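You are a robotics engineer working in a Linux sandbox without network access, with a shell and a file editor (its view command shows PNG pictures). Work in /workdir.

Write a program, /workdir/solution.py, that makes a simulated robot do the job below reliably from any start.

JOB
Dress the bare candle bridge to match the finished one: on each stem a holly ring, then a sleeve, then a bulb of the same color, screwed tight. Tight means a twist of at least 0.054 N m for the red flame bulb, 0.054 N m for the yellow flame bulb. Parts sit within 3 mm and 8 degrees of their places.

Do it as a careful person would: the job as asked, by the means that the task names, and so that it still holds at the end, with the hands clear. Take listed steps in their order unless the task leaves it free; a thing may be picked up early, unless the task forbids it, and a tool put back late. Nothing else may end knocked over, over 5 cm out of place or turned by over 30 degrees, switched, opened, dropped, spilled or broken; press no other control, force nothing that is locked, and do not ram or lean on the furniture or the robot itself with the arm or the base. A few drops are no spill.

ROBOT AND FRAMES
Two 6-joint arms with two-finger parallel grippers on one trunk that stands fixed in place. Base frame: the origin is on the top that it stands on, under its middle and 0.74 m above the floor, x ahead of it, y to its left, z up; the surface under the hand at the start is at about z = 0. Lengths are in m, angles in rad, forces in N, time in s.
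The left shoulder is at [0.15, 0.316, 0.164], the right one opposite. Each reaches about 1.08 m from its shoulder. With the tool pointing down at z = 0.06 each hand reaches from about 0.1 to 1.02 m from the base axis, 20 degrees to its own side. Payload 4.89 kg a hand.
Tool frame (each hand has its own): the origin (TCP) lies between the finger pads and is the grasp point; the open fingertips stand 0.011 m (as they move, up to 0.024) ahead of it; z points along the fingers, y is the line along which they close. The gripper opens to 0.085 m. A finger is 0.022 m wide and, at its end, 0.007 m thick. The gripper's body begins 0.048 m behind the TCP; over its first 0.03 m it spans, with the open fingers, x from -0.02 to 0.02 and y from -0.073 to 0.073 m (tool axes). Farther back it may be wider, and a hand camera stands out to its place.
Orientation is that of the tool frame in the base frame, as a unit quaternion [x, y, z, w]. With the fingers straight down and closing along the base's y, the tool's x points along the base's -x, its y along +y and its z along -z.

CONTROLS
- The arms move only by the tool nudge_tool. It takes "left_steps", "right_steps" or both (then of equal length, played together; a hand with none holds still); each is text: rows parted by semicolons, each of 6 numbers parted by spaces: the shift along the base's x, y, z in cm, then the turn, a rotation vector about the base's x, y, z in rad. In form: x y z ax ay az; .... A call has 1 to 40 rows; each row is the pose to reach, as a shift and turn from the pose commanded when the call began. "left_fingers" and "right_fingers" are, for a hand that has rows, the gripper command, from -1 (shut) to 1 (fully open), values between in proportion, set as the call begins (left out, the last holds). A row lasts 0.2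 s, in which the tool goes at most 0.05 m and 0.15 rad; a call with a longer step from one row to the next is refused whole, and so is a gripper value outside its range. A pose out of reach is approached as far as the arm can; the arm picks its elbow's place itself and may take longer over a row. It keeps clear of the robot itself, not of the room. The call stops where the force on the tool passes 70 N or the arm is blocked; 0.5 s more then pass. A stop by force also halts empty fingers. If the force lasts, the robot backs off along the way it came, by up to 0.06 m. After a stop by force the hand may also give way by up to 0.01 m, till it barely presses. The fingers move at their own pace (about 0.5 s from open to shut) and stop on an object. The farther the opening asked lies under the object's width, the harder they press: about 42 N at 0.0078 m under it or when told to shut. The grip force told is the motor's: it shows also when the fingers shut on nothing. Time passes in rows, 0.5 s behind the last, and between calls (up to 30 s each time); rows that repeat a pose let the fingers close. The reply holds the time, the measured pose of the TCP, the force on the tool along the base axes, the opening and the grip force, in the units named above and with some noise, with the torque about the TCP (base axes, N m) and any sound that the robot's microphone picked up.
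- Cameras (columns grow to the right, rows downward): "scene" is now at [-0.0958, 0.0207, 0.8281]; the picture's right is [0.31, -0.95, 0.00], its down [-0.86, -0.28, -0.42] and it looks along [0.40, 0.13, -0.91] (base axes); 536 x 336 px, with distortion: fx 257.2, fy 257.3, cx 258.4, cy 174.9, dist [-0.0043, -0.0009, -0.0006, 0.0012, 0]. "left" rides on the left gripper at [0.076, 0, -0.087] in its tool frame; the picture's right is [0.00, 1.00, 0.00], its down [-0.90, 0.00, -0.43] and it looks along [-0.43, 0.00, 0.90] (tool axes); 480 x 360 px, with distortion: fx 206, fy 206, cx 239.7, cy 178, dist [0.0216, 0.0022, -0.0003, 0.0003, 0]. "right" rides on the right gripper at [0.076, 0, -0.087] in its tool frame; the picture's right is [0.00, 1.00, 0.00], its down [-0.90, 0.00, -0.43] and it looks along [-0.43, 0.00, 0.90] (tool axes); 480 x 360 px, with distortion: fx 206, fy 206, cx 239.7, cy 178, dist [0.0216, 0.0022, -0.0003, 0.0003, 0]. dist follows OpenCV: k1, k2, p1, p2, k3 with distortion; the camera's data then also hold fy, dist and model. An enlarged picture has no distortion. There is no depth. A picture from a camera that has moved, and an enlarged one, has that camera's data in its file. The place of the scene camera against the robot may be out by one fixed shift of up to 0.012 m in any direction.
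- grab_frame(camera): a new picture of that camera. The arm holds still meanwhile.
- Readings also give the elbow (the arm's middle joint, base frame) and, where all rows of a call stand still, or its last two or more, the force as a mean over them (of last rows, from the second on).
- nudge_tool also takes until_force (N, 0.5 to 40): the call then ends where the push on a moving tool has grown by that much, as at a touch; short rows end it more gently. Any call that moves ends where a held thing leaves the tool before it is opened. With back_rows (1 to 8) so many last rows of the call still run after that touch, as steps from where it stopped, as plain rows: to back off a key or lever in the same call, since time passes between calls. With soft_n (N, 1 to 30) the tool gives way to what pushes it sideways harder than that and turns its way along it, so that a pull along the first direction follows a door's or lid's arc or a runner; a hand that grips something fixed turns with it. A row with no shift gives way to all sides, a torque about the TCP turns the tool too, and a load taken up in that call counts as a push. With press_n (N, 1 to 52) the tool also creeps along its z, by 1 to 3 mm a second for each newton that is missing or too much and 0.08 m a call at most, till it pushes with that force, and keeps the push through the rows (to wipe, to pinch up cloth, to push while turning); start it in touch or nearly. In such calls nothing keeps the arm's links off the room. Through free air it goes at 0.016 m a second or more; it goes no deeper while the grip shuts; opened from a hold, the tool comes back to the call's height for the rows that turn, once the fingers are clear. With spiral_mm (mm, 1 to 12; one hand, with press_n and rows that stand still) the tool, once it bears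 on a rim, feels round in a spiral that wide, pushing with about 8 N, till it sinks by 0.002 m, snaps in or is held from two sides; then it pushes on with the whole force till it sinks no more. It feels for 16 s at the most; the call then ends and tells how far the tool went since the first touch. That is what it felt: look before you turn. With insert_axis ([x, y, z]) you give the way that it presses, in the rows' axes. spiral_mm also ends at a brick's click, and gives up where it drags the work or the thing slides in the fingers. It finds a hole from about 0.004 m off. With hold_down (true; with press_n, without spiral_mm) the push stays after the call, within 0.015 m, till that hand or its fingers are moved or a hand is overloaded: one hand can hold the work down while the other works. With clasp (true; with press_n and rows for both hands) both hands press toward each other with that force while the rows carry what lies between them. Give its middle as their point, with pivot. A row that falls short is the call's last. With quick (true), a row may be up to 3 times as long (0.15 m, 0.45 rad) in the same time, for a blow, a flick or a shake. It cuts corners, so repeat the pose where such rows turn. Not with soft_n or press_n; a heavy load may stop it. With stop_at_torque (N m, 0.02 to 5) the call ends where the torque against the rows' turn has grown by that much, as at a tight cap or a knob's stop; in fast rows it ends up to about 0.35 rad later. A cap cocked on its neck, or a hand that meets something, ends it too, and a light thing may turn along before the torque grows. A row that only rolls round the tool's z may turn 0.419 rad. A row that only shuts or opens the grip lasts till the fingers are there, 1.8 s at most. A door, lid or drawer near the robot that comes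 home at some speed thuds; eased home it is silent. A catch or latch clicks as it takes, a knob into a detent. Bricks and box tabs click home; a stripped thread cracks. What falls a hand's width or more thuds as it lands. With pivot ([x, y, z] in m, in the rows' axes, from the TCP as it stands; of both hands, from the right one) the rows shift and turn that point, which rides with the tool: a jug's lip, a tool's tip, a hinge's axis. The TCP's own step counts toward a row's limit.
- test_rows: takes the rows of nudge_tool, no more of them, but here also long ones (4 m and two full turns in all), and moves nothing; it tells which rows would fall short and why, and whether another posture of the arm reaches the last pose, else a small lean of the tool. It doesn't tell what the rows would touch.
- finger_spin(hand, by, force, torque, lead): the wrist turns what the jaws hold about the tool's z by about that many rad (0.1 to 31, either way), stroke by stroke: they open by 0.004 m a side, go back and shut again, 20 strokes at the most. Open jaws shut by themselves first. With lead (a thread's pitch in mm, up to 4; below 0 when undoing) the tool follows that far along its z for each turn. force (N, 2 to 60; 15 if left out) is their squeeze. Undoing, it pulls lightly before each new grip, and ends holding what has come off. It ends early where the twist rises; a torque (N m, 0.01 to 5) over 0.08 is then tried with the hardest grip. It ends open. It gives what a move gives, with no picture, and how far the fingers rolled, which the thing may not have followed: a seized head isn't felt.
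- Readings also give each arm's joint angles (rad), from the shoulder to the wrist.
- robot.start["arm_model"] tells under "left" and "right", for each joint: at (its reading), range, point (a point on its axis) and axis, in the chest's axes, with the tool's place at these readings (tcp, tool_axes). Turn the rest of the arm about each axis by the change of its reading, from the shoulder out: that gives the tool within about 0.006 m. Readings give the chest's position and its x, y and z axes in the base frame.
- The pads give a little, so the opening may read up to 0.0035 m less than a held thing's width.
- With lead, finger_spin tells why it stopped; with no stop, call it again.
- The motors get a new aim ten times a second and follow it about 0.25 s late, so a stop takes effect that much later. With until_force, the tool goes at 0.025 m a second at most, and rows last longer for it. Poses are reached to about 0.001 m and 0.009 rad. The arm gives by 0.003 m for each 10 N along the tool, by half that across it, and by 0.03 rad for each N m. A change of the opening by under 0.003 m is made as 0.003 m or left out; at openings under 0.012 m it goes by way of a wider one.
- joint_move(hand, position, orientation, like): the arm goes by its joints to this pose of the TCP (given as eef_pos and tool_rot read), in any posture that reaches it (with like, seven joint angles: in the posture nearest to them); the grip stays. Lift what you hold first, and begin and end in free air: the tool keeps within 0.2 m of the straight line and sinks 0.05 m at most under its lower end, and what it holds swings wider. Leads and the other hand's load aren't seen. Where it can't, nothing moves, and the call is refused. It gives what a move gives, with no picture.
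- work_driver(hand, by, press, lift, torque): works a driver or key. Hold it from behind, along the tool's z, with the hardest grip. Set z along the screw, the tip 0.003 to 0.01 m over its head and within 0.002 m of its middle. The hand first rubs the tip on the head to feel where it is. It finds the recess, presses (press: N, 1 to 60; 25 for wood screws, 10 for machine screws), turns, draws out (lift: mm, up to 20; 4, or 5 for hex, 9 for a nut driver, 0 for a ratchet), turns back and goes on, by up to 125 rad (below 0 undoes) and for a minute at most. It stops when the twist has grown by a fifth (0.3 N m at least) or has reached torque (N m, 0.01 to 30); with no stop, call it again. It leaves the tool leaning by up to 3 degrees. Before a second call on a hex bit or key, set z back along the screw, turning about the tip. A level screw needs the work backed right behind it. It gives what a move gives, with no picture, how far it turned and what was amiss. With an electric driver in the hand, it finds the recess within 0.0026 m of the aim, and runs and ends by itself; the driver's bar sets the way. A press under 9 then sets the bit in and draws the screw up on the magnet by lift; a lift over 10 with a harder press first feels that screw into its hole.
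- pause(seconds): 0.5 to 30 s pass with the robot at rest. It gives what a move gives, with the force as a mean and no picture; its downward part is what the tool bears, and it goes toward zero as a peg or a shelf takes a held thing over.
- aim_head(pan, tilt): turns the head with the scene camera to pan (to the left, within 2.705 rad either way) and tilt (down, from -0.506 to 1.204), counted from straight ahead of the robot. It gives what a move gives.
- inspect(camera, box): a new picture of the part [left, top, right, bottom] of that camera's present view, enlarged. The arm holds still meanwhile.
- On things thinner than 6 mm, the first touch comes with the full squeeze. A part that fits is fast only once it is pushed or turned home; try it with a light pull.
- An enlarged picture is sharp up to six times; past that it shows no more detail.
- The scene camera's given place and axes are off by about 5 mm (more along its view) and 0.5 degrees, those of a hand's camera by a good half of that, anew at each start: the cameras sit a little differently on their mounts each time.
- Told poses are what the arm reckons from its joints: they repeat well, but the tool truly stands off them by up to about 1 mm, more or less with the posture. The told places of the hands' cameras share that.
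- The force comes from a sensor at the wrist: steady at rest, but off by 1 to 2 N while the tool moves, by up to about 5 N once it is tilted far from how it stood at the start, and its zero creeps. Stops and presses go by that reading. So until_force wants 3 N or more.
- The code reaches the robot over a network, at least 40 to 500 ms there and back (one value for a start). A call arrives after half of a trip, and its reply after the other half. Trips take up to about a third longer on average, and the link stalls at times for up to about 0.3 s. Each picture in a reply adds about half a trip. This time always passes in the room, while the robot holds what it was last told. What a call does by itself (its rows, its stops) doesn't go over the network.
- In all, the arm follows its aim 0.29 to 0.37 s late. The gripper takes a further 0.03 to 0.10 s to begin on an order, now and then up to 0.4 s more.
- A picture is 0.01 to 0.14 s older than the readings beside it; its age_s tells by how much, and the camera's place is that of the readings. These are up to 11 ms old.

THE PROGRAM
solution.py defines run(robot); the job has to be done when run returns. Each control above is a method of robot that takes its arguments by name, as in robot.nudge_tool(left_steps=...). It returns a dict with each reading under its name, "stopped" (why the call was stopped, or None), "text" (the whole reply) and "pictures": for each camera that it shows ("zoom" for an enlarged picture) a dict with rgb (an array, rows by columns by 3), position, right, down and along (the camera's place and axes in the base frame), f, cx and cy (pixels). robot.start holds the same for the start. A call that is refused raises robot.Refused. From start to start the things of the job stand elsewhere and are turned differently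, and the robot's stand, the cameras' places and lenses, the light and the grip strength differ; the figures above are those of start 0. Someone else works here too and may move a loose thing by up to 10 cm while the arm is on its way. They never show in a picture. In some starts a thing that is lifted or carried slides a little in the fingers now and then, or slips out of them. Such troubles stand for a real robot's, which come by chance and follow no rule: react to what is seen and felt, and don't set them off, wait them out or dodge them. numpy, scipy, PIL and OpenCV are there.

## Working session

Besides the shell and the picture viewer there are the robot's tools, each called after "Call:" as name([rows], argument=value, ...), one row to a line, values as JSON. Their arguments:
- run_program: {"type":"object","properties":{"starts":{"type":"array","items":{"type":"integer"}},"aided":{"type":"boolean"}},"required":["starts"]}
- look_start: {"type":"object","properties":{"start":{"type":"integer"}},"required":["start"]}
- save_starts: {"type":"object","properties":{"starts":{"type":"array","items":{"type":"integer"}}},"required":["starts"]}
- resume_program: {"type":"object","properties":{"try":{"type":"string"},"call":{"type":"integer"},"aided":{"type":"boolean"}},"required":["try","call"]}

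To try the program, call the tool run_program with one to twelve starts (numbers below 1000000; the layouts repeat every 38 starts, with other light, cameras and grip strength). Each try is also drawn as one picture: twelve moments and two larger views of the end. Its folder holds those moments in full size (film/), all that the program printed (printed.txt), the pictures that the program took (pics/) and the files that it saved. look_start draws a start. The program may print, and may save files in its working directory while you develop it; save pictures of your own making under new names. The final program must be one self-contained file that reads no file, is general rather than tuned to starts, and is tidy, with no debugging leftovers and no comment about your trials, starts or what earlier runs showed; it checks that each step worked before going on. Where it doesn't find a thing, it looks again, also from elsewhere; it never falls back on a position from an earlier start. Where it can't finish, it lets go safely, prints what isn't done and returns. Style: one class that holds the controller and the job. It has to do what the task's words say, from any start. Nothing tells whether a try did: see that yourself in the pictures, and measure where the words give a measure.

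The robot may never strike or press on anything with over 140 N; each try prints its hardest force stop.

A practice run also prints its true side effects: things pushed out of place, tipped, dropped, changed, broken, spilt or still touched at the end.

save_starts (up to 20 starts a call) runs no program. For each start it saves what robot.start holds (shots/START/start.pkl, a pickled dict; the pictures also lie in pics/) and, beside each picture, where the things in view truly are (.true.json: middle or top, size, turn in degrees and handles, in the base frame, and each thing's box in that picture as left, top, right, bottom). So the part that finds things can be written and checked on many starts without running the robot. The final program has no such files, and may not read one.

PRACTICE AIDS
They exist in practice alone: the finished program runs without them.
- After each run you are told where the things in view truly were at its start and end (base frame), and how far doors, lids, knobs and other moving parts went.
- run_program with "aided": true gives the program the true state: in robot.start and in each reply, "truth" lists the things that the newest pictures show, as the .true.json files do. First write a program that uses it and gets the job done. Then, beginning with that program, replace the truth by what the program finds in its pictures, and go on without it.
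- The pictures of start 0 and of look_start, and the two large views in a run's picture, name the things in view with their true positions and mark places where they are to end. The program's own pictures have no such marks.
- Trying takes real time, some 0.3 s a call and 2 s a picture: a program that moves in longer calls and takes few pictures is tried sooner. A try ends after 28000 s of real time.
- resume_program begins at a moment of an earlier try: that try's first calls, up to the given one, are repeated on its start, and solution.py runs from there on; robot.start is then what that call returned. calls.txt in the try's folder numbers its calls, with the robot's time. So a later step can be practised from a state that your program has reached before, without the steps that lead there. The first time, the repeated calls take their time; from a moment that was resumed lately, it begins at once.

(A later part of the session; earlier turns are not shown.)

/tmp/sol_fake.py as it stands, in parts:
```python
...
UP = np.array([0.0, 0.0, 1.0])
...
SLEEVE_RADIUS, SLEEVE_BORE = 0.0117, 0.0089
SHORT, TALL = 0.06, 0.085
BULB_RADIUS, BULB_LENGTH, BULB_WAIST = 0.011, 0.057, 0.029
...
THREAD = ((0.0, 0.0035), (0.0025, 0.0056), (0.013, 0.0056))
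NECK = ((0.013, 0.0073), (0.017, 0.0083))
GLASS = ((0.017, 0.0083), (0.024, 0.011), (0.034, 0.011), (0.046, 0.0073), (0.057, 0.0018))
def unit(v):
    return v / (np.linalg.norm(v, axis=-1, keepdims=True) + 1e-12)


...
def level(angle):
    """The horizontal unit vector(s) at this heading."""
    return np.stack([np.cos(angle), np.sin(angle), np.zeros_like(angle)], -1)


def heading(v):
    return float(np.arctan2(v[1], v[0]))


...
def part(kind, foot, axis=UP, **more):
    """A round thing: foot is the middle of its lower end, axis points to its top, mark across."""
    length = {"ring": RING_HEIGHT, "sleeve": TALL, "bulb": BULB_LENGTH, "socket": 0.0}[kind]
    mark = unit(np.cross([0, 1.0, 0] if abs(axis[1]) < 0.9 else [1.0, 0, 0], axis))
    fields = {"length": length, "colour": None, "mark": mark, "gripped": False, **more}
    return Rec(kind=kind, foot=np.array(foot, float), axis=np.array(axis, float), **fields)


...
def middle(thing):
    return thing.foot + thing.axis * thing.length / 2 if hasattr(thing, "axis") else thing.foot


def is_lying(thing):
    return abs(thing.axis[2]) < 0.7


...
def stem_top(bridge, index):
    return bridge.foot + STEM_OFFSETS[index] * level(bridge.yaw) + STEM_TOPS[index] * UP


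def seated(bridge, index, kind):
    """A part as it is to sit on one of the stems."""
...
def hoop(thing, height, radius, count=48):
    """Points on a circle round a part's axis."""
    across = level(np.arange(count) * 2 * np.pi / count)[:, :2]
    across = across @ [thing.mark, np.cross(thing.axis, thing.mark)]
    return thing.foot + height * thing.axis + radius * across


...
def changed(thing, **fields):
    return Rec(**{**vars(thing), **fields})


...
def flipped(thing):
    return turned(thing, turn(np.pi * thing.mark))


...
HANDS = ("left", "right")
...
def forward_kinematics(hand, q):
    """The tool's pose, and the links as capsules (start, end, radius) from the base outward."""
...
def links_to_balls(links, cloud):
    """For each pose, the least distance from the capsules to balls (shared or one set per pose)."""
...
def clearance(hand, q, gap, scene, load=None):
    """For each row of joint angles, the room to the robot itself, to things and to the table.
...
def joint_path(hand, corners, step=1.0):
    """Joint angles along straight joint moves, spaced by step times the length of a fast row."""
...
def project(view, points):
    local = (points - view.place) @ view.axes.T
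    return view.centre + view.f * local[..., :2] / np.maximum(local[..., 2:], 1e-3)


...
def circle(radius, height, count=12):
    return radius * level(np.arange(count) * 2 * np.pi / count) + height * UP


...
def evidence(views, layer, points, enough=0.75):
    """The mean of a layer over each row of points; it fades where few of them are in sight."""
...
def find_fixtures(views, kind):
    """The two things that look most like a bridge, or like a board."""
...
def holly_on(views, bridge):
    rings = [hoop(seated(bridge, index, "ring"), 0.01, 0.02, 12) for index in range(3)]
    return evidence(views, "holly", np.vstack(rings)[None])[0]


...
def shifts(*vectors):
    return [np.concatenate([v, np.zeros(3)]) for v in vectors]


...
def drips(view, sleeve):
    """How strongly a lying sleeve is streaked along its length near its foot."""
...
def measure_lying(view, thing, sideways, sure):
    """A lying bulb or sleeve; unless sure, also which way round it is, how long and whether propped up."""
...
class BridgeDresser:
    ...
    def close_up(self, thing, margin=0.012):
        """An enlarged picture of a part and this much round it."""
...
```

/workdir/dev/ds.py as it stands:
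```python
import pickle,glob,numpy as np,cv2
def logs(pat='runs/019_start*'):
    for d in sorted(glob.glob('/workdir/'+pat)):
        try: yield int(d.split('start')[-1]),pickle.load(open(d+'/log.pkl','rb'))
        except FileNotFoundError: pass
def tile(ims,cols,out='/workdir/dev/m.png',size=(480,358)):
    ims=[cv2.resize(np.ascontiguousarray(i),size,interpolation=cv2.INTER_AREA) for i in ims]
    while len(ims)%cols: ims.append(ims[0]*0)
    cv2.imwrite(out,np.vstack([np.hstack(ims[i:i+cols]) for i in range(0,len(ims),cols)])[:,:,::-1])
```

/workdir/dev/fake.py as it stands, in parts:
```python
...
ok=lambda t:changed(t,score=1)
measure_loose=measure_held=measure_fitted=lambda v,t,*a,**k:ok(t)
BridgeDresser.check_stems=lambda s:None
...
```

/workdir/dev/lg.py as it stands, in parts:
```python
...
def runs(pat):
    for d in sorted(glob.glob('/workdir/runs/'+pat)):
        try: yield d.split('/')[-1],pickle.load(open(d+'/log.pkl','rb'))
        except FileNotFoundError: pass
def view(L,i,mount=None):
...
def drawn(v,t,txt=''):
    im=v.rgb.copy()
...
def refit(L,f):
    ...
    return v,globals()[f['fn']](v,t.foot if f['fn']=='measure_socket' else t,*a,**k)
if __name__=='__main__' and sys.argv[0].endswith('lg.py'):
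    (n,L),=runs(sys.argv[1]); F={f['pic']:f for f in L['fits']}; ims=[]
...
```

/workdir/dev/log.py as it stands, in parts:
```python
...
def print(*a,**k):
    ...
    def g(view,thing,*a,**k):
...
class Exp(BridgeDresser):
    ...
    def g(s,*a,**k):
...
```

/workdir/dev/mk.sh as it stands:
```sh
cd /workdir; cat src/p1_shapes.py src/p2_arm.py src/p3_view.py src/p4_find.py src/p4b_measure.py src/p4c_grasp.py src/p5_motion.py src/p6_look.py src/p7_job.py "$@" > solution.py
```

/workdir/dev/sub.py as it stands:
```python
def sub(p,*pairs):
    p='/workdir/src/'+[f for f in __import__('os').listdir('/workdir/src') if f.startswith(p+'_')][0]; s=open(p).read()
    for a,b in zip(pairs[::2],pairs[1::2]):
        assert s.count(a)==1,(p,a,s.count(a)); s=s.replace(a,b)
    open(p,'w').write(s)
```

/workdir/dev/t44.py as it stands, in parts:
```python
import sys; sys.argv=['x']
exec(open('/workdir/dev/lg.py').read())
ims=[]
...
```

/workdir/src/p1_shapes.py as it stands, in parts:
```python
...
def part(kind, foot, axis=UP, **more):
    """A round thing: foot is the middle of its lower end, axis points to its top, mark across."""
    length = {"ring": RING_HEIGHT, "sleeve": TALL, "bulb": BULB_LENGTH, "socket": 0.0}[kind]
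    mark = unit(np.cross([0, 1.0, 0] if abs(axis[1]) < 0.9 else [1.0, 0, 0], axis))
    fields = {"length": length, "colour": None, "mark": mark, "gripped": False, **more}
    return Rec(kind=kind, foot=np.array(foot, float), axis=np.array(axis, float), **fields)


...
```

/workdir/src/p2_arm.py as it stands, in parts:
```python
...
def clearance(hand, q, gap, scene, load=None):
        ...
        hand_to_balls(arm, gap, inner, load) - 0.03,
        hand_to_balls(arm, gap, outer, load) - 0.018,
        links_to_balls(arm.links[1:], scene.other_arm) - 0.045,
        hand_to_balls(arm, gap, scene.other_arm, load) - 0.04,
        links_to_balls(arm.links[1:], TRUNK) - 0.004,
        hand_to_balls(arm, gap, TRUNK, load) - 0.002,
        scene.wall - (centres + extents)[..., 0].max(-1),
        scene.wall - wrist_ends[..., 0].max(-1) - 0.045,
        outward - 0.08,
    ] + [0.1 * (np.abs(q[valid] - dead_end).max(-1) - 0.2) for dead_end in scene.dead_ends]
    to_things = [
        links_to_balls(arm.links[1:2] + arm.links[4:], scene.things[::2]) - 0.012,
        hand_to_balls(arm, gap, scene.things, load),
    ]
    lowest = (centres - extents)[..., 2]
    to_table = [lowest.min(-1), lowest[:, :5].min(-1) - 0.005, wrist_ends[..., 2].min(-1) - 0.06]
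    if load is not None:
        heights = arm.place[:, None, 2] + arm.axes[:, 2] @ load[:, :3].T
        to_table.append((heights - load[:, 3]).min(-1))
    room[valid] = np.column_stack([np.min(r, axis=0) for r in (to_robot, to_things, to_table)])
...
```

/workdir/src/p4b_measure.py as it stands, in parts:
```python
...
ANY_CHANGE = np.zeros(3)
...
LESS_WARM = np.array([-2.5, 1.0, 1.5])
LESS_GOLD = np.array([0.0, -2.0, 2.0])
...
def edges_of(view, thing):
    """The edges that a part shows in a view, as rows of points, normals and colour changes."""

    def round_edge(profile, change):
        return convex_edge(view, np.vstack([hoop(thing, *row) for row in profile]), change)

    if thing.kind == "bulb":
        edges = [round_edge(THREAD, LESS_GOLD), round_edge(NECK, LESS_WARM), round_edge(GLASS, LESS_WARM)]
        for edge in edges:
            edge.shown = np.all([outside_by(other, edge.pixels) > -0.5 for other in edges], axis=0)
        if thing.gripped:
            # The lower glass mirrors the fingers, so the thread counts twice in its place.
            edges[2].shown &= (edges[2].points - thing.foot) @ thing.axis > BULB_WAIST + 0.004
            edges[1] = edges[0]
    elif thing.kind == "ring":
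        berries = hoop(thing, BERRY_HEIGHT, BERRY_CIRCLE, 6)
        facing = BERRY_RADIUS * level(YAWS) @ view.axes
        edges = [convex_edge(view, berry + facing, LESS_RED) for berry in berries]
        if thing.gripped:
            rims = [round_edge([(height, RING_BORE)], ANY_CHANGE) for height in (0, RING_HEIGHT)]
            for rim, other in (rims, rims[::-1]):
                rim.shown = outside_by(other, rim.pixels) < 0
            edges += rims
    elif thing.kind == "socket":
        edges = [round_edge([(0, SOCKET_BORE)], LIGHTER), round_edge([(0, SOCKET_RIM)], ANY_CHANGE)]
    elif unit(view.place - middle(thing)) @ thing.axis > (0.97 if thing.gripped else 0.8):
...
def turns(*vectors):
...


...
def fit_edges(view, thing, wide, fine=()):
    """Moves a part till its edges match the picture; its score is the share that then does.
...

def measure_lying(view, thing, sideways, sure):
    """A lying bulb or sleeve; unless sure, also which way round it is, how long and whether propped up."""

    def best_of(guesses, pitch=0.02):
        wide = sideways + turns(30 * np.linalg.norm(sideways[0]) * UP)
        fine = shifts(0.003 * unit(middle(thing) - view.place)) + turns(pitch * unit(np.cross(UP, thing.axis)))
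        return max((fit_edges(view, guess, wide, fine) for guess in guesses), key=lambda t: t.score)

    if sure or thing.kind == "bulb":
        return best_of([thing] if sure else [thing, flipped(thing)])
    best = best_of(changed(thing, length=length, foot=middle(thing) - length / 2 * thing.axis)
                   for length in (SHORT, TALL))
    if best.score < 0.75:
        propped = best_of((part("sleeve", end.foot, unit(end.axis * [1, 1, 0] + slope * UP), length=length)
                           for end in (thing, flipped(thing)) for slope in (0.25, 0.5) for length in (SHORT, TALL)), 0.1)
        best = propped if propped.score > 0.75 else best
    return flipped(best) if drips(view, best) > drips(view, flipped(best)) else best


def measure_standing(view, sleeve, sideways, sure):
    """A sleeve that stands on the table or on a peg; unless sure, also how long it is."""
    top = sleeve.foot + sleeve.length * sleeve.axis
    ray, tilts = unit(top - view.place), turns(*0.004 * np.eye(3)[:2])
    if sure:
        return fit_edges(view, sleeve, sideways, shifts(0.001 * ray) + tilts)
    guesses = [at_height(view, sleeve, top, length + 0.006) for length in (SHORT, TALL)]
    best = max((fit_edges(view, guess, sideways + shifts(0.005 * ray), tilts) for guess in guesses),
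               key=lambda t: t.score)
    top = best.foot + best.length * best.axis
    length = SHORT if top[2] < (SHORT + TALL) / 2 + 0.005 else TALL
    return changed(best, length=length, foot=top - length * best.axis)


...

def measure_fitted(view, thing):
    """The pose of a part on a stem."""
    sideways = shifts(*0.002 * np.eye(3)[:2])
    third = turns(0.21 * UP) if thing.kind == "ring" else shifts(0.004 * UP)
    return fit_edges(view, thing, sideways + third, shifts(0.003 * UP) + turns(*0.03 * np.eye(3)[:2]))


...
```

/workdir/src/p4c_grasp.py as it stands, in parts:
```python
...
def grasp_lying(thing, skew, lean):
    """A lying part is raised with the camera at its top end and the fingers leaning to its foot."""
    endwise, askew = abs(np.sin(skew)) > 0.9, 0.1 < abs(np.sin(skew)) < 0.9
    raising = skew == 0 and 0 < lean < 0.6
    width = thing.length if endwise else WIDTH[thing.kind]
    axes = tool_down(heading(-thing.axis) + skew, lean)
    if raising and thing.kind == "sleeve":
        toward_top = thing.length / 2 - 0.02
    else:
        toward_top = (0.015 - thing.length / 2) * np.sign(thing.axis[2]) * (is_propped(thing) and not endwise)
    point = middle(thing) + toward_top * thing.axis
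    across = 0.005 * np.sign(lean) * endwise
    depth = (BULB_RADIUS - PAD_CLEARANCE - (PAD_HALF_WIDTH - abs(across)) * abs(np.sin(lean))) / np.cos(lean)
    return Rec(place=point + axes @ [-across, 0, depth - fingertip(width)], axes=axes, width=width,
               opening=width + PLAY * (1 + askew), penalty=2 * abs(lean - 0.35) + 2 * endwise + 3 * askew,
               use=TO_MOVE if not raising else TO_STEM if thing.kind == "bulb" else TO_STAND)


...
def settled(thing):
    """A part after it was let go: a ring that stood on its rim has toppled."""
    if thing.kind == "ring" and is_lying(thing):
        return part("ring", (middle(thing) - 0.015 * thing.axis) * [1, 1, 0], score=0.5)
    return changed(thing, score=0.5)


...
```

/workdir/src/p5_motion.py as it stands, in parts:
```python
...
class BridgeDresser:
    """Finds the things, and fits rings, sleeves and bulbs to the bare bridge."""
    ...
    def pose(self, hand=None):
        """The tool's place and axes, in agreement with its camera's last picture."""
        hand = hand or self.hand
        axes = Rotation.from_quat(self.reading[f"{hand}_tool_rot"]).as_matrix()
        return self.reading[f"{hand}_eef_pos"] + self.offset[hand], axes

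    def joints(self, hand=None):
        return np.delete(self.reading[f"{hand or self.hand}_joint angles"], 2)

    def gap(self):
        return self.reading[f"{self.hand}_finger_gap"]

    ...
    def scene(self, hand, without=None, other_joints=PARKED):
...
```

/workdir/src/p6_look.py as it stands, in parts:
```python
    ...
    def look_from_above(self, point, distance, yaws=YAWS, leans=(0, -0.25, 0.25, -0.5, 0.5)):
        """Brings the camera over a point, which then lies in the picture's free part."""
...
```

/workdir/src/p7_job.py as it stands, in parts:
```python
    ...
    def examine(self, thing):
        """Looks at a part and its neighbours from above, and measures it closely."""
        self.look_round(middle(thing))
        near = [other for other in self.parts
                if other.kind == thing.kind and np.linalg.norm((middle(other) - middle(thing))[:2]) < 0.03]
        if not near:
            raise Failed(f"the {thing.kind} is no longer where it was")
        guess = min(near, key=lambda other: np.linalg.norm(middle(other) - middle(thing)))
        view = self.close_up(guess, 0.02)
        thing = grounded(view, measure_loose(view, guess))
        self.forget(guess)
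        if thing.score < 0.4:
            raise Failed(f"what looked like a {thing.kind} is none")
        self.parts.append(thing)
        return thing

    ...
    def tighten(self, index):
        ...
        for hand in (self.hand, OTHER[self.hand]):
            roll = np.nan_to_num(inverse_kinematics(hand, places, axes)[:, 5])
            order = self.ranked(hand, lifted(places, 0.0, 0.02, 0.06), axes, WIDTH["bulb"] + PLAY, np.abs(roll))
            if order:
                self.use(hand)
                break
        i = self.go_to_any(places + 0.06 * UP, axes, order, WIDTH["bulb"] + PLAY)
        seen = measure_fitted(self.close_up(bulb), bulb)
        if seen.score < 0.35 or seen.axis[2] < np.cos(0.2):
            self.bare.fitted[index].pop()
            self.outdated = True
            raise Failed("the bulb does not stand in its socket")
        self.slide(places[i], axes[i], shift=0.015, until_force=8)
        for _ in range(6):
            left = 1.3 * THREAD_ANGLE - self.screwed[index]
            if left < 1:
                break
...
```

View /workdir/dev/m.png

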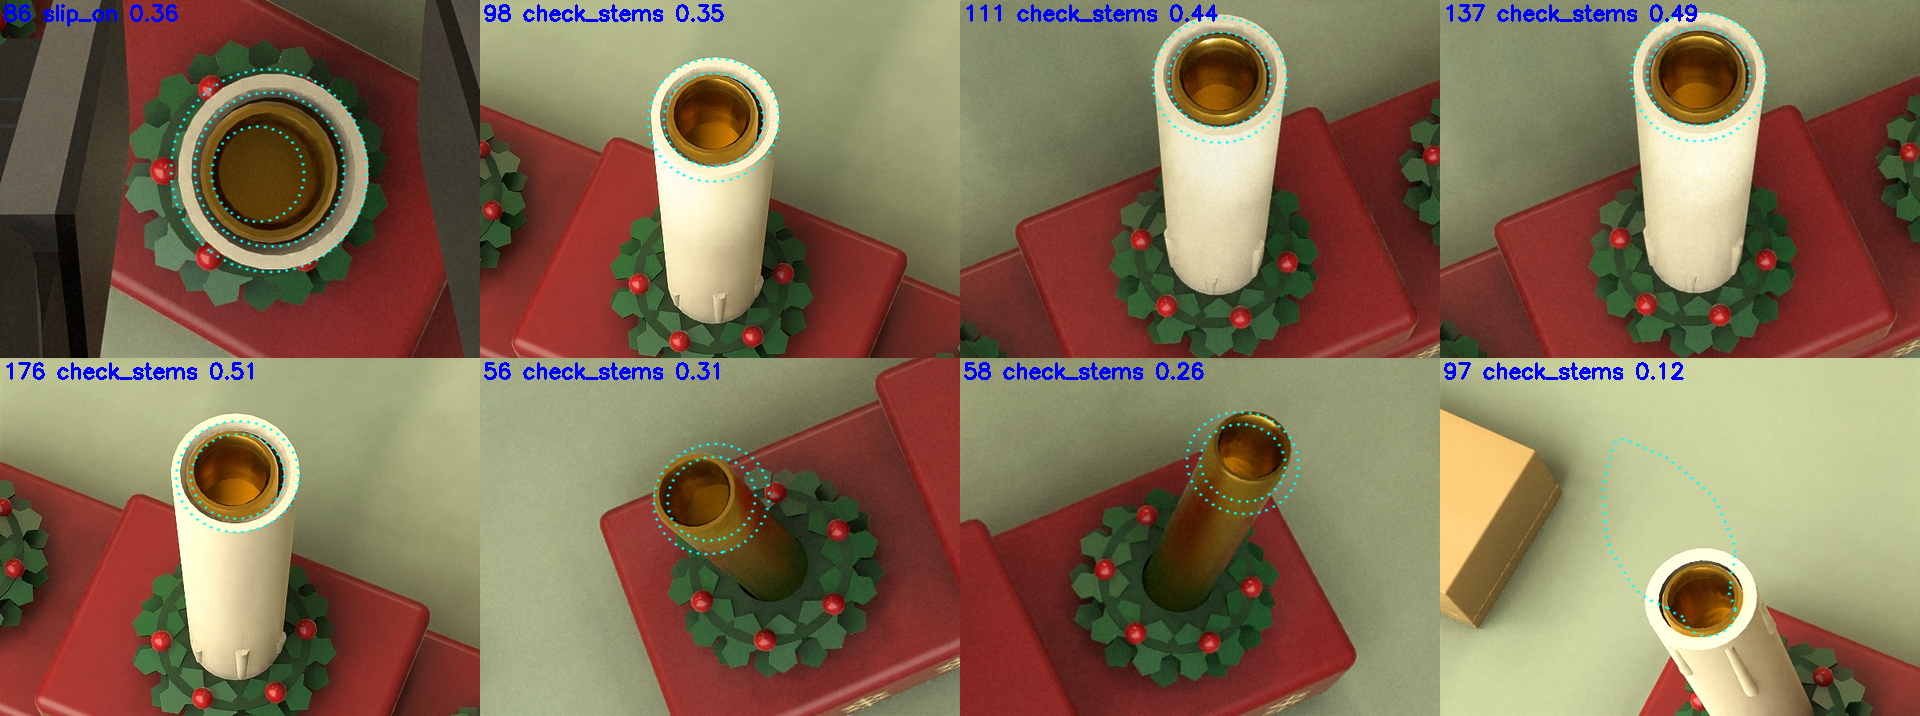

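```bash
cd /workdir; grep -E "sleeve.*(0.085|pic)" runs/037_start61/log.txt | sed -n 1,40p | grep -v check_stems | cut -c1-170 | tail -16; python3 - <<'E'
exec(open('/workdir/dev/lg.py').read().replace("__name__=='__main__'","False"))
ims=[]
for n,L in list(runs('02[2-8]_*'))+list(runs('03*')):
    for f in L['fits']:
        t=Rec(**{'gripped':False,**f['after']})
        if f['fn']=='measure_loose' and t.kind=='sleeve' and is_lying(t) and f['who']=='examine' and t.score>.5:
            v=view(L,f['pic']); a,b=drips(v,t),drips(v,flipped(t))
            print(n,f['pic'],'foot %.4f top %.4f'%(a,b),round(t.score,2),t.length,end=' | ')
E
```

```text
 373.8   fit slip_on sleeve pic 70 score 0.82 at [234.4, -54.3, 67.4] dfoot [-0.4, -0.6, 1.4] daxis 0.2 z 1.000
 379.1   fit examine sleeve pic 72 score 0.97 at [320.4, 430.0, 31.6] dfoot [0.2, -0.3, 1.6] daxis 0.1 z 1.000
 384.0   fit pick sleeve pic 73 score 0.98 at [321.2, 430.0, 31.3] dfoot [0.8, 0.1, 1.3] daxis 0.2 z 1.000
 398.6   fit measure_held sleeve pic 74 score 0.44 at [262.8, 137.4, 150.9] dfoot [3.0, 1.1, -3.6] daxis 0.3 z 1.000
 398.6   fit measure_held sleeve pic 74 score 0.83 at [262.6, 137.7, 147.6] dfoot [-2.1, 0.2, 2.5] daxis 0.3 z 1.000
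 398.6   fit measure_held sleeve pic 74 score 0.83 at [262.6, 137.7, 147.5] dfoot [-0.0, -0.0, 0.0] daxis 0.0 z 1.000
 413.5   fit slip_on sleeve pic 76 score 0.85 at [228.7, 117.0, 67.5] dfoot [0.2, 1.0, 1.5] daxis 0.8 z 1.000
 413.5 #189 examine right ('sleeve', None, 0.085, [320.5, 288.0, 11.7], [0.85, -0.52, 0.0])
 418.5   fit examine sleeve pic 78 score 0.88 at [309.2, 294.6, 14.0] dfoot [52.3, -30.8, 2.5] daxis 179.9 z -0.003
 423.3   fit pick sleeve pic 79 score 0.82 at [308.1, 295.3, 12.6] dfoot [-1.0, 0.6, 1.2] daxis 0.5 z -0.011
 438.6   fit measure_held sleeve pic 80 score 0.47 at [291.1, 244.5, 79.6] dfoot [-1.0, 0.0, -0.4] daxis 0.2 z 1.000
 449.3   fit examine sleeve pic 82 score 0.97 at [288.0, 244.7, 43.9] dfoot [-0.1, 0.3, 1.4] daxis 0.2 z 1.000
 449.3 #207 pick right ('sleeve', None, 0.085, [287.9, 244.7, 42.5], [0.0, 0.0, 1.0])
 454.3   fit pick sleeve pic 83 score 0.98 at [288.5, 245.6, 43.5] dfoot [0.6, 1.0, 1.0] daxis 0.2 z 1.000
 467.4   fit measure_held sleeve pic 84 score 0.72 at [266.2, 51.9, 205.1] dfoot [0.7, 0.8, -0.8] daxis 0.1 z 1.000
 483.5   fit slip_on sleeve pic 86 score 0.36 at [231.6, 31.2, 104.8] dfoot [-0.2, -0.0, 6.3] daxis 0.4 z 1.000
022_start23 59 foot 0.0056 top 0.0598 0.88 0.085 | 022_start35 59 foot 0.0075 top 0.0841 0.86 0.085 | 025_start35 59 foot 0.0063 top 0.0078 0.86 0.06000000000000001 | 025_start9 65 foot 0.0054 top 0.1466 0.84 0.06 | 025_start9 69 foot 0.0044 top 0.0676 0.82 0.06 | 030_start19 95 foot 0.0044 top 0.0924 0.84 0.06 | 030_start19 99 foot 0.0052 top 0.0847 0.82 0.06 | 030_start24 195 foot 0.0064 top 0.0086 0.52 0.06 | 030_start24 201 foot 0.0096 top 0.0099 0.51 0.06 | 030_start25 91 foot 0.0046 top 0.0487 0.79 0.06 | 030_start25 95 foot 0.0048 top 0.0580 0.82 0.06 | 030_start29 85 foot 0.0047 top 0.1226 0.98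 0.06 | 030_start29 95 foot 0.0039 top 0.1429 0.88 0.06 | 030_start30 100 foot 0.0038 top 0.0482 0.88 0.06 | 030_start31 91 foot 0.0046 top 0.0878 0.86 0.06 | 030_start32 94 foot 0.0085 top 0.0800 0.83 0.06 | 030_start33 97 foot 0.0035 top 0.1533 0.86 0.085 | 030_start34 91 foot 0.0037 top 0.0688 0.81 0.06 | 032_start28 14 foot 0.0045 top 0.1398 0.96 0.085 | 032_start28 18 foot 0.0042 top 0.0724 0.97 0.085 | 034_start24 14 foot 0.0042 top 0.0062 0.85 0.06 | 034_start24 18 foot 0.0065 top 0.1371 0.86 0.085 | 036_start24 16 foot 0.0032 top 0.0033 0.84 0.06 | 036_start24 20 foot 0.0055 top 0.1133 0.93 0.085 | 037_start42 59 foot 0.0059 top 0.1111 0.86 0.085 | 037_start47 69 foot 0.0048 top 0.1550 0.85 0.06 | 037_start61 78 foot 0.0062 top 0.0080 0.88 0.06 | 037_start67 63 foot 0.0042 top 0.1310 0.86 0.06 | 037_start71 69 foot 0.0043 top 0.0046 0.87 0.06 | 037_start71 73 foot 0.0057 top 0.1189 0.86 0.085 | 037_start71 77 foot 0.0040 top 0.1144 0.87 0.085 | 037_start73 69 foot 0.0036 top 0.1143 0.88 0.085 | 
```

```bash
cd /workdir && python3 - <<'E'
exec(open('/workdir/dev/lg.py').read().replace("__name__=='__main__'","False"))
ims=[]
for n,L in list(runs('02[2-8]_*'))+list(runs('03*')):
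    for f in L['fits']:
        t=Rec(**{'gripped':False,**f['after']})
        if f['fn']=='measure_loose' and t.kind=='sleeve' and is_lying(t) and f['who']=='examine' and t.score>.6 and abs(t.axis[2])<.1:
            v=view(L,f['pic']); g=Rec(**{'gripped':False,**f['before']}); sw=shifts(*0.004*np.eye(3)[:2])
            r=[measure_lying(v,changed(g,length=l,foot=middle(g)-l/2*g.axis),sw,True).score for l in (SHORT,TALL)]
            print(n[:3],n[9:],'%.3f'%g.length,'%.2f %.2f'%tuple(r),end=' | ')
for r,i in (('028_start10',91),('037_start39',75),('028_start17',84),('028_start11',137)):
    (n,L),=runs(r); f=next(f for f in L['fits'] if f['pic']==i); ims.append(drawn(view(L,i),Rec(**{'gripped':False,**f['after']}),'%.2f'%f['after']['score']))
tile(ims,4)
E
```

```text
022 23 0.085 0.88 0.88 | 022 35 0.085 0.68 0.86 | 025 35 0.060 0.86 0.62 | 025 9 0.060 0.84 0.44 | 025 9 0.060 0.82 0.41 | 030 19 0.060 0.84 0.54 | 030 19 0.060 0.82 0.45 | 030 25 0.060 0.79 0.41 | 030 25 0.060 0.82 0.45 | 030 29 0.060 0.98 0.64 | 030 29 0.060 0.88 0.45 | 030 30 0.060 0.88 0.49 | 030 31 0.060 0.86 0.46 | 030 32 0.060 0.83 0.53 | 030 33 0.085 0.74 0.86 | 030 34 0.060 0.81 0.51 | 032 28 0.085 0.72 0.97 | 034 24 0.085 0.68 0.86 | 036 24 0.085 0.75 0.93 | 037 42 0.085 0.74 0.86 | 037 47 0.060 0.85 0.43 | 037 61 0.085 0.88 0.88 | 037 67 0.060 0.86 0.43 | 037 71 0.085 0.87 0.87 | 037 71 0.085 0.74 0.86 | 037 71 0.085 0.85 0.87 | 037 73 0.085 0.70 0.88 | 
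```

View /workdir/dev/m.png

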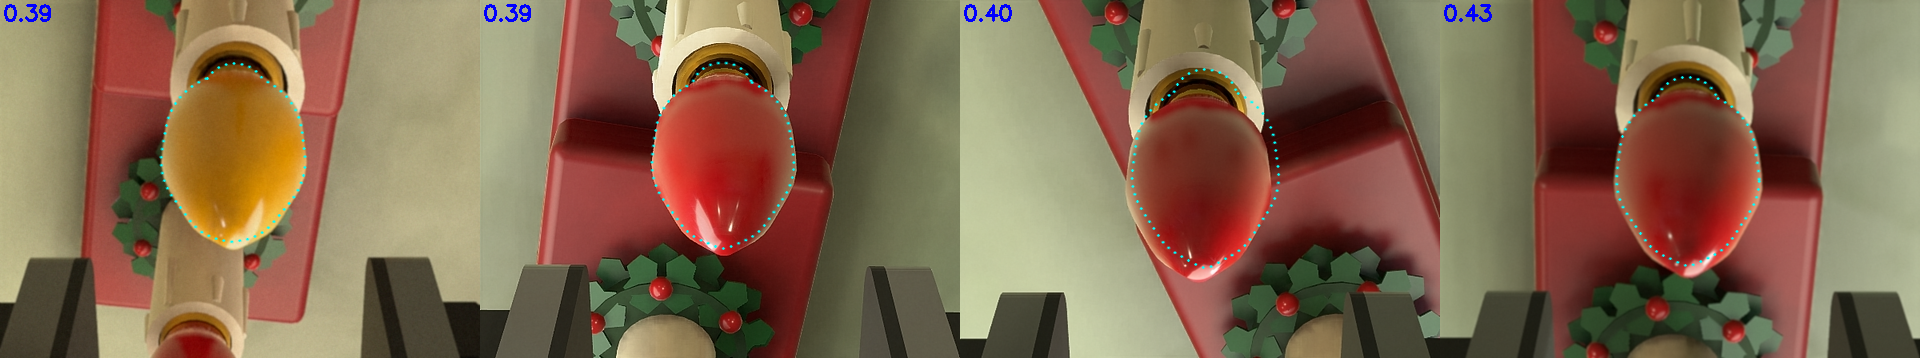

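```bash
cd /workdir && cat > /tmp/e.py <<'E'
exec(open('/workdir/dev/sub.py').read())
s=open('/workdir/src/p4b_measure.py').read()
a=s.index('def measure_lying('); b=s.index('def measure_standing(')
s=s[:a]+'''def measure_lying(view, thing, sideways, sure):
    """A lying bulb or sleeve; unless sure, also which way round it is, how long, and whether propped up."""

    def best_of(guesses, pitch=0.02):
        wide = sideways + turns(30 * np.linalg.norm(sideways[0]) * UP)
        fine = shifts(0.003 * unit(middle(thing) - view.place)) + turns(pitch * unit(np.cross(UP, thing.axis)))
        # A stretch of a tall sleeve matches a short one too, so the longer fit is favoured.
        return max((fit_edges(view, guess, wide, fine) for guess in guesses), key=lambda t: t.score + 5 * t.length)

    def sleeves(*slopes):
        return [part("sleeve", [*end.foot[:2], SLEEVE_RADIUS], unit(level(heading(end.axis)) + slope * UP), length=length)
                for end in (thing, flipped(thing)) for slope in slopes for length in (SHORT, TALL)]

    if sure or thing.kind == "bulb":
        return best_of([thing] if sure else [thing, flipped(thing)])
    best = best_of(sleeves(0.0))
    if best.score < 0.75 and (propped := best_of(sleeves(0.25, 0.5), 0.1)).score > 0.75:
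        best = propped
    at_foot, at_top = drips(view, best), drips(view, flipped(best))
    return changed(best if at_top > at_foot else flipped(best),
                   ends_known=max(at_foot, at_top) > 3.5 * min(at_foot, at_top))


'''+s[b:]
open('/workdir/src/p4b_measure.py','w').write(s)
sub('p1','''    fields = {"length": length, "colour": None, "mark": mark, "gripped": False, **more}''',
'''    fields = {"length": length, "colour": None, "mark": mark, "gripped": False, "ends_known": True, **more}''')
sub('p4c','''    raising = skew == 0 and 0 < lean < 0.6
''','''    raising = thing.ends_known and skew == 0 and 0 < lean < 0.6
''','''    return changed(thing, score=0.5)''','''    return changed(thing, score=0.5, ends_known=True)''')
sub('p7','''self.close_up(guess, 0.02)''','''self.close_up(guess, 0.03 if guess.kind == "sleeve" else 0.02)''')
sub('p4b','''        edges = [round_edge(THREAD, LESS_GOLD), round_edge(NECK, LESS_WARM), round_edge(GLASS, LESS_WARM)]
''','''        change = LESS_WARM if thing.gripped or is_lying(thing) else ANY_CHANGE
        edges = [round_edge(THREAD, LESS_GOLD), round_edge(NECK, change), round_edge(GLASS, change)]
''')
s=open('/workdir/dev/lg.py').read()
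s=s.replace("{'gripped':False,","{'gripped':False,'ends_known':True,")
open('/workdir/dev/lg.py','w').write(s)
E
python3 /tmp/e.py; python3 - <<'E'
exec(open('/workdir/dev/lg.py').read().replace("__name__=='__main__'","False"))
import collections
D=collections.defaultdict(list)
for n,L in list(runs('02[2-8]_*'))+list(runs('03*')):
    for f in L['fits']:
        t=Rec(**{'gripped':False,**f['after']})
        if f['fn']=='measure_loose' and t.kind=='sleeve' and is_lying(t) and f['who']=='examine' and t.score>.4:
            v,r=refit(L,f)
            print(n[:3],n[9:],int(1000*t.length),int(1000*r.length),'%.2f'%r.score,'%.1f'%r.axis[2],'K' if r.ends_known else '?','' if r.axis@t.axis>.8 else 'FLIP',end=' | ')
        if f['fn']=='measure_fitted' and t.kind=='bulb' and n[:3] in('028','030','037'):
            v,r=refit(L,f); D[f['who']].append((round(float(r.score),2),round(float(t.score),2),round(float(np.arccos(r.axis[2])),2)))
print()
for k,v in D.items():
    v.sort(); print(k,len(v),v[:6],'...',v[-6:],max(x[2] for x in v))
E
```

```text
022 23 85 85 0.88 0.0 K  | 022 35 85 85 0.86 -0.0 K  | 025 35 60 85 0.76 0.0 K FLIP | 025 9 60 60 0.84 -0.0 K  | 025 9 60 60 0.82 -0.0 K  | 030 19 60 60 0.84 -0.0 K  | 030 19 60 60 0.82 0.0 K  | 030 24 60 85 0.49 0.0 ?  | 030 24 60 60 0.52 -0.0 ?  | 030 24 60 85 0.36 -0.0 K  | 030 24 60 60 0.50 0.0 ?  | 030 24 60 60 0.49 -0.0 ?  | 030 25 60 60 0.80 0.0 K  | 030 25 60 60 0.82 0.0 K  | 030 28 60 85 0.95 0.5 K  | 030 28 60 85 0.92 0.5 K  | 030 28 60 85 0.92 0.5 K  | 030 28 60 85 0.91 0.5 K  | 030 28 60 85 0.91 0.5 K  | 030 28 60 85 0.92 0.5 K  | 030 28 60 85 0.81 0.5 K  | 030 28 60 85 0.92 0.5 K  | 030 28 85 85 0.97 0.5 K  | 030 28 60 85 0.89 0.5 K  | 030 28 60 85 0.90 0.5 K  | 030 28 60 85 0.90 0.5 K  | 030 29 60 60 0.98 -0.0 K  | 030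 29 60 60 0.88 -0.0 K  | 030 30 60 60 0.88 0.0 K  | 030 31 60 60 0.85 0.0 K  | 030 32 60 60 0.83 -0.0 K  | 030 33 85 85 0.86 -0.0 K  | 030 34 60 60 0.81 -0.0 K  | 032 28 85 85 0.96 0.5 K  | 032 28 85 85 0.97 -0.0 K  | 034 24 60 85 0.42 -0.0 K  | 034 24 85 85 0.86 -0.0 K  | 036 24 60 85 0.84 0.3 K  | 036 24 85 85 0.93 -0.0 K  | 037 42 85 85 0.86 0.0 K  | 037 47 60 60 0.85 -0.0 K  | 037 61 60 85 0.88 0.0 K FLIP | 037 67 60 60 0.86 -0.0 K  | 037 71 60 85 0.86 0.0 K FLIP | 037 71 85 85 0.86 -0.0 K  | 037 71 85 85 0.87 0.0 K  | 037 73 85 85 0.88 -0.0 K  | 
tighten 96 [(0.55, 0.58, 0.0), (0.56, 0.61, 0.0), (0.64, 0.6, 0.01), (0.64, 0.72, 0.0), (0.65, 0.62, 0.0), (0.66, 0.62, 0.01)] ... [(0.87, 0.4, 0.02), (0.87, 0.47, 0.01), (0.87, 0.48, 0.01), (0.87, 0.84, 0.01), (0.91, 0.57, 0.01), (0.93, 0.77, 0.01)] 0.02
check_stems 62 [(0.09, 0.16, 0.0), (0.11, 0.12, 0.02), (0.11, 0.15, 0.0), (0.12, 0.1, 0.02), (0.12, 0.11, 0.01), (0.12, 0.12, 0.02)] ... [(0.38, 0.15, 0.03), (0.39, 0.14, 0.02), (0.39, 0.17, 0.01), (0.39, 0.18, 0.01), (0.4, 0.15, 0.04), (0.42, 0.18, 0.0)] 0.04
```

```bash
cd /workdir && cat > /tmp/e.py <<'E'
exec(open('/workdir/dev/sub.py').read())
sub('p4b','''        change = LESS_WARM if thing.gripped or is_lying(thing) else ANY_CHANGE
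        edges = [round_edge(THREAD, LESS_GOLD), round_edge(NECK, change), round_edge(GLASS, change)]
''','''        edges = [round_edge(THREAD, LESS_GOLD), round_edge(NECK, LESS_WARM), round_edge(GLASS, LESS_WARM)]
''','''            edges[1] = edges[0]
''','''            edges[1] = edges[0]
        elif not is_lying(thing):
            # The thread is hidden in its socket, and the red bridge may lie behind the glass.
            edges[0] = changed(edges[2], change=ANY_CHANGE)
''')
sub('p7','if seen.score < 0.35 or seen.axis[2] < np.cos(0.2):','if seen.score < 0.38 or seen.axis[2] < np.cos(0.2):')
E
python3 /tmp/e.py; python3 - <<'E'
exec(open('/workdir/dev/lg.py').read().replace("__name__=='__main__'","False"))
import collections
D=collections.defaultdict(list)
for n,L in list(runs('02[2-8]_*'))+list(runs('03*')):
    for f in L['fits']:
        t=Rec(**{'gripped':False,**f['after']})
        if f['fn']=='measure_fitted' and t.kind=='bulb' and n[:3] in('028','030','037'):
            v,r=refit(L,f); D[f['who']].append((round(float(r.score),2),round(float(t.score),2)))
for k,v in D.items():
    v.sort(); print(k,len(v),v[:6],'...',v[-6:])
E
cat > /tmp/a.py <<'E'
exec(open('/workdir/dev/lg.py').read().replace("__name__=='__main__'","False"))
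exec(''.join(open('/workdir/src/'+f).read() for f in['p5_motion.py','p6_look.py','p7_job.py']))
(n,L),=runs('037_start47')
S=pickle.loads(L['states'][40] if 40 in L['states'] else L['states'][min(L['states'],key=lambda k:abs(k-41))]); print(sorted(L['states'])[:5])
print(S['wall'],[(p.kind,(1000*middle(p)).round().tolist()) for p in S['parts']],[b.foot for b in S['boards']])
for i in (9,10,21,22,23): print(i,L['pics'][i]['t'],L['pics'][i]['q'])
E
python3 /tmp/a.py; sed -n 38,44p runs/037_start47/calls.txt
```

```text
tighten 96 [(0.49, 0.48), (0.6, 0.39), (0.61, 0.43), (0.68, 0.57), (0.7, 0.45), (0.73, 0.4)] ... [(0.93, 0.76), (0.93, 0.78), (0.93, 0.78), (0.94, 0.73), (0.94, 0.82), (0.95, 0.79)]
check_stems 62 [(0.11, 0.11), (0.11, 0.11), (0.11, 0.12), (0.11, 0.14), (0.11, 0.15), (0.11, 0.15)] ... [(0.18, 0.18), (0.18, 0.18), (0.19, 0.14), (0.21, 0.12), (0.23, 0.12), (0.25, 0.14)]
[0, 24, 40, 41, 60]
0.6940000000000001 [('bulb', [380.0, -233.0, 11.0]), ('sleeve', [316.0, 242.0, 12.0]), ('bulb', [193.0, -67.0, 11.0]), ('ring', [104.0, -42.0, 6.0]), ('bulb', [390.0, -159.0, 11.0]), ('sleeve', [108.0, 212.0, 43.0]), ('ring', [95.0, -150.0, 6.0]), ('sleeve', [392.0, -91.0, 43.0]), ('ring', [286.0, 44.0, 6.0]), ('sleeve', [444.0, 529.0, 12.0])] [array([0.2415, 0.186 , 0.    ]), array([ 0.255, -0.393,  0.   ])]
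9 69.3 {'left': array([-2.805, -0.201,  0.75 ,  0.546,  1.566, -0.005]), 'right': array([-0.351, -0.443,  2.04 ,  1.456,  1.59 , -0.148])}
10 81.0 {'left': array([-2.805, -0.201,  0.75 ,  0.546,  1.566, -0.005]), 'right': array([ 0.791, -0.178,  1.983,  1.737,  1.7  , -1.059])}
21 96.9 {'left': array([-2.805, -0.201,  0.749,  0.546,  1.566, -0.005]), 'right': array([ 0.487, -0.113,  2.014,  1.765,  1.543,  0.199])}
22 141.0 {'left': array([-0.267,  0.122,  1.573,  1.559,  1.583, -0.068]), 'right': array([-2.798, -0.202,  0.75 ,  0.552,  1.573, -0.003])}
23 143.3 {'left': array([-0.396, -0.438,  2.04 ,  1.475,  1.623, -0.391]), 'right': array([-2.798, -0.202,  0.75 ,  0.552,  1.573, -0.003])}
38 97.0 s inspect
39 97.3 s inspect
40 97.6 s inspect
41 105.1 s nudge_tool
42 141.0 s nudge_tool
43 141.1 s inspect
44 143.3 s nudge_tool
```

```bash
cd /workdir && cat > /tmp/a.py <<'E'
exec(open('/workdir/dev/lg.py').read().replace("__name__=='__main__'","False"))
exec(''.join(open('/workdir/src/'+f).read() for f in['p5_motion.py','p6_look.py','p7_job.py']))
(n,L),=runs('037_start47')
S=pickle.loads(L['states'][40])
s=BridgeDresser.__new__(BridgeDresser); vars(s).update(S); s.hand='left'
for p in s.parts: p.ends_known=True
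Q={'left':L['pics'][21]['q']['left'],'right':L['pics'][22]['q']['right']}
s.reading={'time_s':0}
for h in HANDS:
    a=forward_kinematics(h,Q[h]); s.reading.update({h+'_joint angles':np.insert(Q[h],2,0),h+'_eef_pos':a.place,h+'_tool_rot':Rotation.from_matrix(a.axes).as_quat(),h+'_finger_gap':0.085})
    print(h,a.place)
sc=s.scene('left',other_joints=Q['right']); print(clearance('left',Q['left'][None],0.085,sc))
s.follow=lambda p,a,o=None: print('go',len(p))
_fr=find_route
def find_route(hand,a,b,room):
    t=time.time(); r=_fr(hand,a,b,room); p=joint_path(hand,[a,b],0.4); c=clearance(hand,p,0.085,sc)
    print(' route',a.round(2),b.round(2),r and len(r),'%.1f'%(time.time()-t),'direct min',c.min(0),c.argmin(0),len(p),'ends',c[0],c[-1]); return r
for quarter, distance in enumerate((0.2, 0.15)):
    yaws = s.bare.yaw + np.pi / 2 * (quarter + 0.5) + np.linspace(-0.5, 0.5, 5)
    try: s.look_from_above(stem_top(s.bare, 1), distance, yaws)
    except Failed as e: print(e)
E
python3 /tmp/a.py
```

```text
left [-0.102   0.6199  0.6728]
right [-0.1021 -0.6198  0.6734]
[[0.02   0.06   0.5204]]
 route [-2.8  -0.2   0.75  0.55  1.57 -0.  ] [0.9  0.01 1.87 2.   1.52 2.76] None 3.0 direct min [0.02   0.0184 0.2344] [ 0 54 87] 88 ends [0.02   0.06   0.5206] [0.02   0.06   0.2344]
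 route [-2.8  -0.2   0.75  0.55  1.57 -0.  ] [ 1.08  0.11  1.75  1.96  1.67 -2.35] None 3.4 direct min [0.02   0.0184 0.2344] [  0  72 111] 112 ends [0.02   0.06   0.5206] [0.02   0.06   0.2344]
 route [-2.8  -0.2   0.75  0.55  1.57 -0.  ] [ 1.04  0.06  1.81  1.99  1.64 -2.63] None 3.5 direct min [0.02   0.0184 0.2344] [  0  76 114] 115 ends [0.02   0.06   0.5205] [0.02   0.06   0.2344]
 route [-2.8  -0.2   0.75  0.55  1.57 -0.  ] [ 0.9  -0.03  1.74  1.85  1.52  2.76] None 2.9 direct min [0.02   0.0184 0.2944] [ 0 52 84] 85 ends [0.02   0.06   0.5206] [0.02   0.06   0.2944]
 route [-2.8  -0.2   0.75  0.55  1.57 -0.  ] [ 1.08  0.08  1.63  1.8   1.67 -2.35] None 3.5 direct min [0.02   0.0184 0.2944] [  0  72 110] 111 ends [0.02   0.06   0.5206] [0.02   0.06   0.2944]
the left arm does not get there
 route [-2.8  -0.2   0.75  0.55  1.57 -0.  ] [ 1.08  0.42  1.33  1.64  1.67 -0.77] None 3.3 direct min [-0.0063  0.0184  0.2244] [ 65  61 104] 105 ends [0.02   0.06   0.5208] [0.02   0.06   0.2244]
 route [-2.8  -0.2   0.75  0.55  1.57 -0.  ] [ 1.1   0.38  1.39  1.69  1.69 -1.  ] None 3.3 direct min [0.0001 0.0184 0.2244] [ 69  62 105] 106 ends [0.02   0.06   0.5207] [0.02   0.06   0.2244]
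 route [-2.8  -0.2   0.75  0.55  1.57 -0.  ] [ 1.12  0.34  1.45  1.74  1.7  -1.23] None 3.2 direct min [0.0043 0.0184 0.2244] [ 69  63 106] 107 ends [0.02   0.06   0.5207] [0.02   0.06   0.2244]
 route [-2.8  -0.2   0.75  0.55  1.57 -0.  ] [ 1.13  0.29  1.53  1.8   1.71 -1.47] None 3.5 direct min [0.0107 0.0184 0.2244] [ 70  64 107] 108 ends [0.02   0.06   0.5207] [0.02   0.06   0.2244]
 route [-2.8  -0.2   0.75  0.55  1.57 -0.  ] [ 1.13  0.23  1.61  1.86  1.71 -1.73] None 3.4 direct min [0.0177 0.0184 0.2244] [ 71  66 108] 109 ends [0.02   0.06   0.5206] [0.02   0.06   0.2244]
the left arm does not get there
```

```bash
cd /workdir && cat > /tmp/e.py <<'E'
exec(open('/workdir/dev/sub.py').read())
sub('p2','''        outward - 0.08,
''','''        outward - 0.08,
        # The shoulder turns at a fixed height, so it needs no travel margin over the things.
        links_to_balls(arm.links[1:2], scene.things) - 0.002,
''','''        links_to_balls(arm.links[1:2] + arm.links[4:], scene.things[::2]) - 0.012,''','''        links_to_balls(arm.links[4:], scene.things[::2]) - 0.012,''')
E
python3 /tmp/e.py; python3 /tmp/a.py | cut -c1-150; cat > /tmp/b.py <<'E'
exec(open('/workdir/dev/lg.py').read().replace("__name__=='__main__'","False"))
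ims=[]
for n,L in list(runs('037_*'))+list(runs('028_*')):
    V=[wide(L,i) for i in range(10) if L['pics'][i]['wide']]
    B=sorted(find_fixtures(V,'bridge'),key=lambda b:holly_on(V,b)); f=B[-1]
    w=[hoop(seated(f,i,'bulb'),BULB_WAIST,0.005,8) for i in range(3)]
    print(n[9:],len(V),(1000*f.foot[:2]).round(),round(f.yaw,2),round(f.score,2),[round(holly_on(V,b),2) for b in B],[[round(float(evidence(V,l,p[None])[0]),2) for l in('lacquer','gold')] for p in w])
    if n.endswith('60'):
        for v in V:
            im=v.rgb.copy()
            for p in project(v,np.vstack(w)): cv2.circle(im,tuple(np.clip(p,-999,999).astype(int).tolist()),1,(0,255,255),-1)
            ims.append(im)
tile([ims[i] for i in (2,3,7,8)],4)
E
python3 /tmp/b.py
```

```text
left [-0.102   0.6199  0.6728]
right [-0.1021 -0.6198  0.6734]
[[0.02   0.06   0.5204]]
 route [-2.8  -0.2   0.75  0.55  1.57 -0.  ] [0.9  0.01 1.87 2.   1.52 2.76] 2 0.1 direct min [0.02   0.06   0.2344] [ 0  0 87] 88 ends [0.02   0.06  
go 37
 route [-2.8  -0.2   0.75  0.55  1.57 -0.  ] [ 1.08  0.42  1.33  1.64  1.67 -0.77] 3 0.2 direct min [-0.0063  0.06    0.2244] [ 65   0 104] 105 ends [
go 45
36 10 [615. -81.] 1.57 0.61 [np.float32(0.0), np.float32(0.37)] [[1.0, 0.0], [0.0, 0.5], [1.0, 0.0]]
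37 10 [614. -78.] 1.57 0.64 [np.float32(0.0), np.float32(0.39)] [[1.0, 0.0], [0.0, 0.83], [1.0, 0.0]]
39 10 [612. -33.] 1.57 0.56 [np.float32(0.0), np.float32(0.47)] [[1.0, 0.0], [0.0, 0.83], [1.0, 0.0]]
40 10 [613. -82.] 1.57 0.6 [np.float32(0.0), np.float32(0.39)] [[1.0, 0.0], [0.0, 0.5], [1.0, 0.0]]
42 10 [615. -81.] 1.57 0.59 [np.float32(0.0), np.float32(0.4)] [[1.0, 0.0], [0.0, 0.5], [1.0, 0.0]]
44 10 [609.  72.] 1.57 0.63 [np.float32(0.0), np.float32(0.38)] [[1.0, 0.0], [0.0, 1.0], [1.0, 0.0]]
47 10 [ 564. -126.] 1.57 0.71 [np.float32(0.0), np.float32(0.39)] [[1.0, 0.0], [0.0, 0.92], [1.0, 0.0]]
60 10 [618. -81.] 1.57 0.51 [np.float32(0.0), np.float32(0.34)] [[1.0, 0.0], [0.0, 0.17], [0.75, 0.0]]
61 10 [510.  20.] 1.55 0.63 [np.float32(0.0), np.float32(0.28)] [[0.89, 0.0], [0.0, 1.0], [1.0, 0.0]]
67 10 [ 561. -129.] 1.6 0.73 [np.float32(0.0), np.float32(0.47)] [[1.0, 0.0], [0.0, 1.0], [1.0, 0.0]]
71 10 [513. -79.] 1.57 0.63 [np.float32(0.0), np.float32(0.34)] [[1.0, 0.0], [0.0, 0.93], [1.0, 0.0]]
73 10 [610.  21.] 1.57 0.6 [np.float32(0.0), np.float32(0.45)] [[1.0, 0.0], [0.0, 1.0], [0.99, 0.0]]
10 10 [ 566. -126.] 1.57 0.68 [np.float32(0.0), np.float32(0.49)] [[1.0, 0.0], [0.0, 0.97], [1.0, 0.0]]
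11 10 [615. -81.] 1.57 0.64 [np.float32(0.0), np.float32(0.43)] [[1.0, 0.0], [0.0, 0.5], [1.0, 0.0]]
12 10 [608.  26.] 1.57 0.55 [np.float32(0.0), np.float32(0.43)] [[1.0, 0.0], [0.0, 1.0], [1.0, 0.0]]
13 10 [615. -79.] 1.57 0.66 [np.float32(0.0), np.float32(0.45)] [[1.0, 0.0], [0.0, 0.5], [1.0, 0.0]]
14 10 [509.  20.] 1.57 0.63 [np.float32(0.0), np.float32(0.38)] [[0.99, 0.0], [0.0, 1.0], [1.0, 0.0]]
16 10 [612. -81.] 1.57 0.61 [np.float32(0.0), np.float32(0.39)] [[1.0, 0.0], [0.0, 0.83], [1.0, 0.0]]
17 10 [612.  69.] 1.57 0.64 [np.float32(0.0), np.float32(0.39)] [[1.0, 0.0], [0.0, 0.83], [1.0, 0.0]]
18 10 [613. -82.] 1.57 0.65 [np.float32(0.0), np.float32(0.48)] [[1.0, 0.0], [0.0, 1.0], [1.0, 0.0]]
20 10 [ 560. -132.] 1.57 0.76 [np.float32(0.0), np.float32(0.59)] [[1.0, 0.0], [0.0, 0.83], [1.0, 0.0]]
21 10 [613. -85.] 1.57 0.61 [np.float32(0.0), np.float32(0.45)] [[1.0, 0.0], [0.0, 0.5], [1.0, 0.0]]
5 10 [ 563. -130.] 1.57 0.69 [np.float32(0.0), np.float32(0.57)] [[1.0, 0.0], [0.0, 0.75], [1.0, 0.0]]
8 10 [612. -79.] 1.57 0.64 [np.float32(0.0), np.float32(0.41)] [[1.0, 0.0], [0.0, 0.83], [1.0, 0.0]]
```

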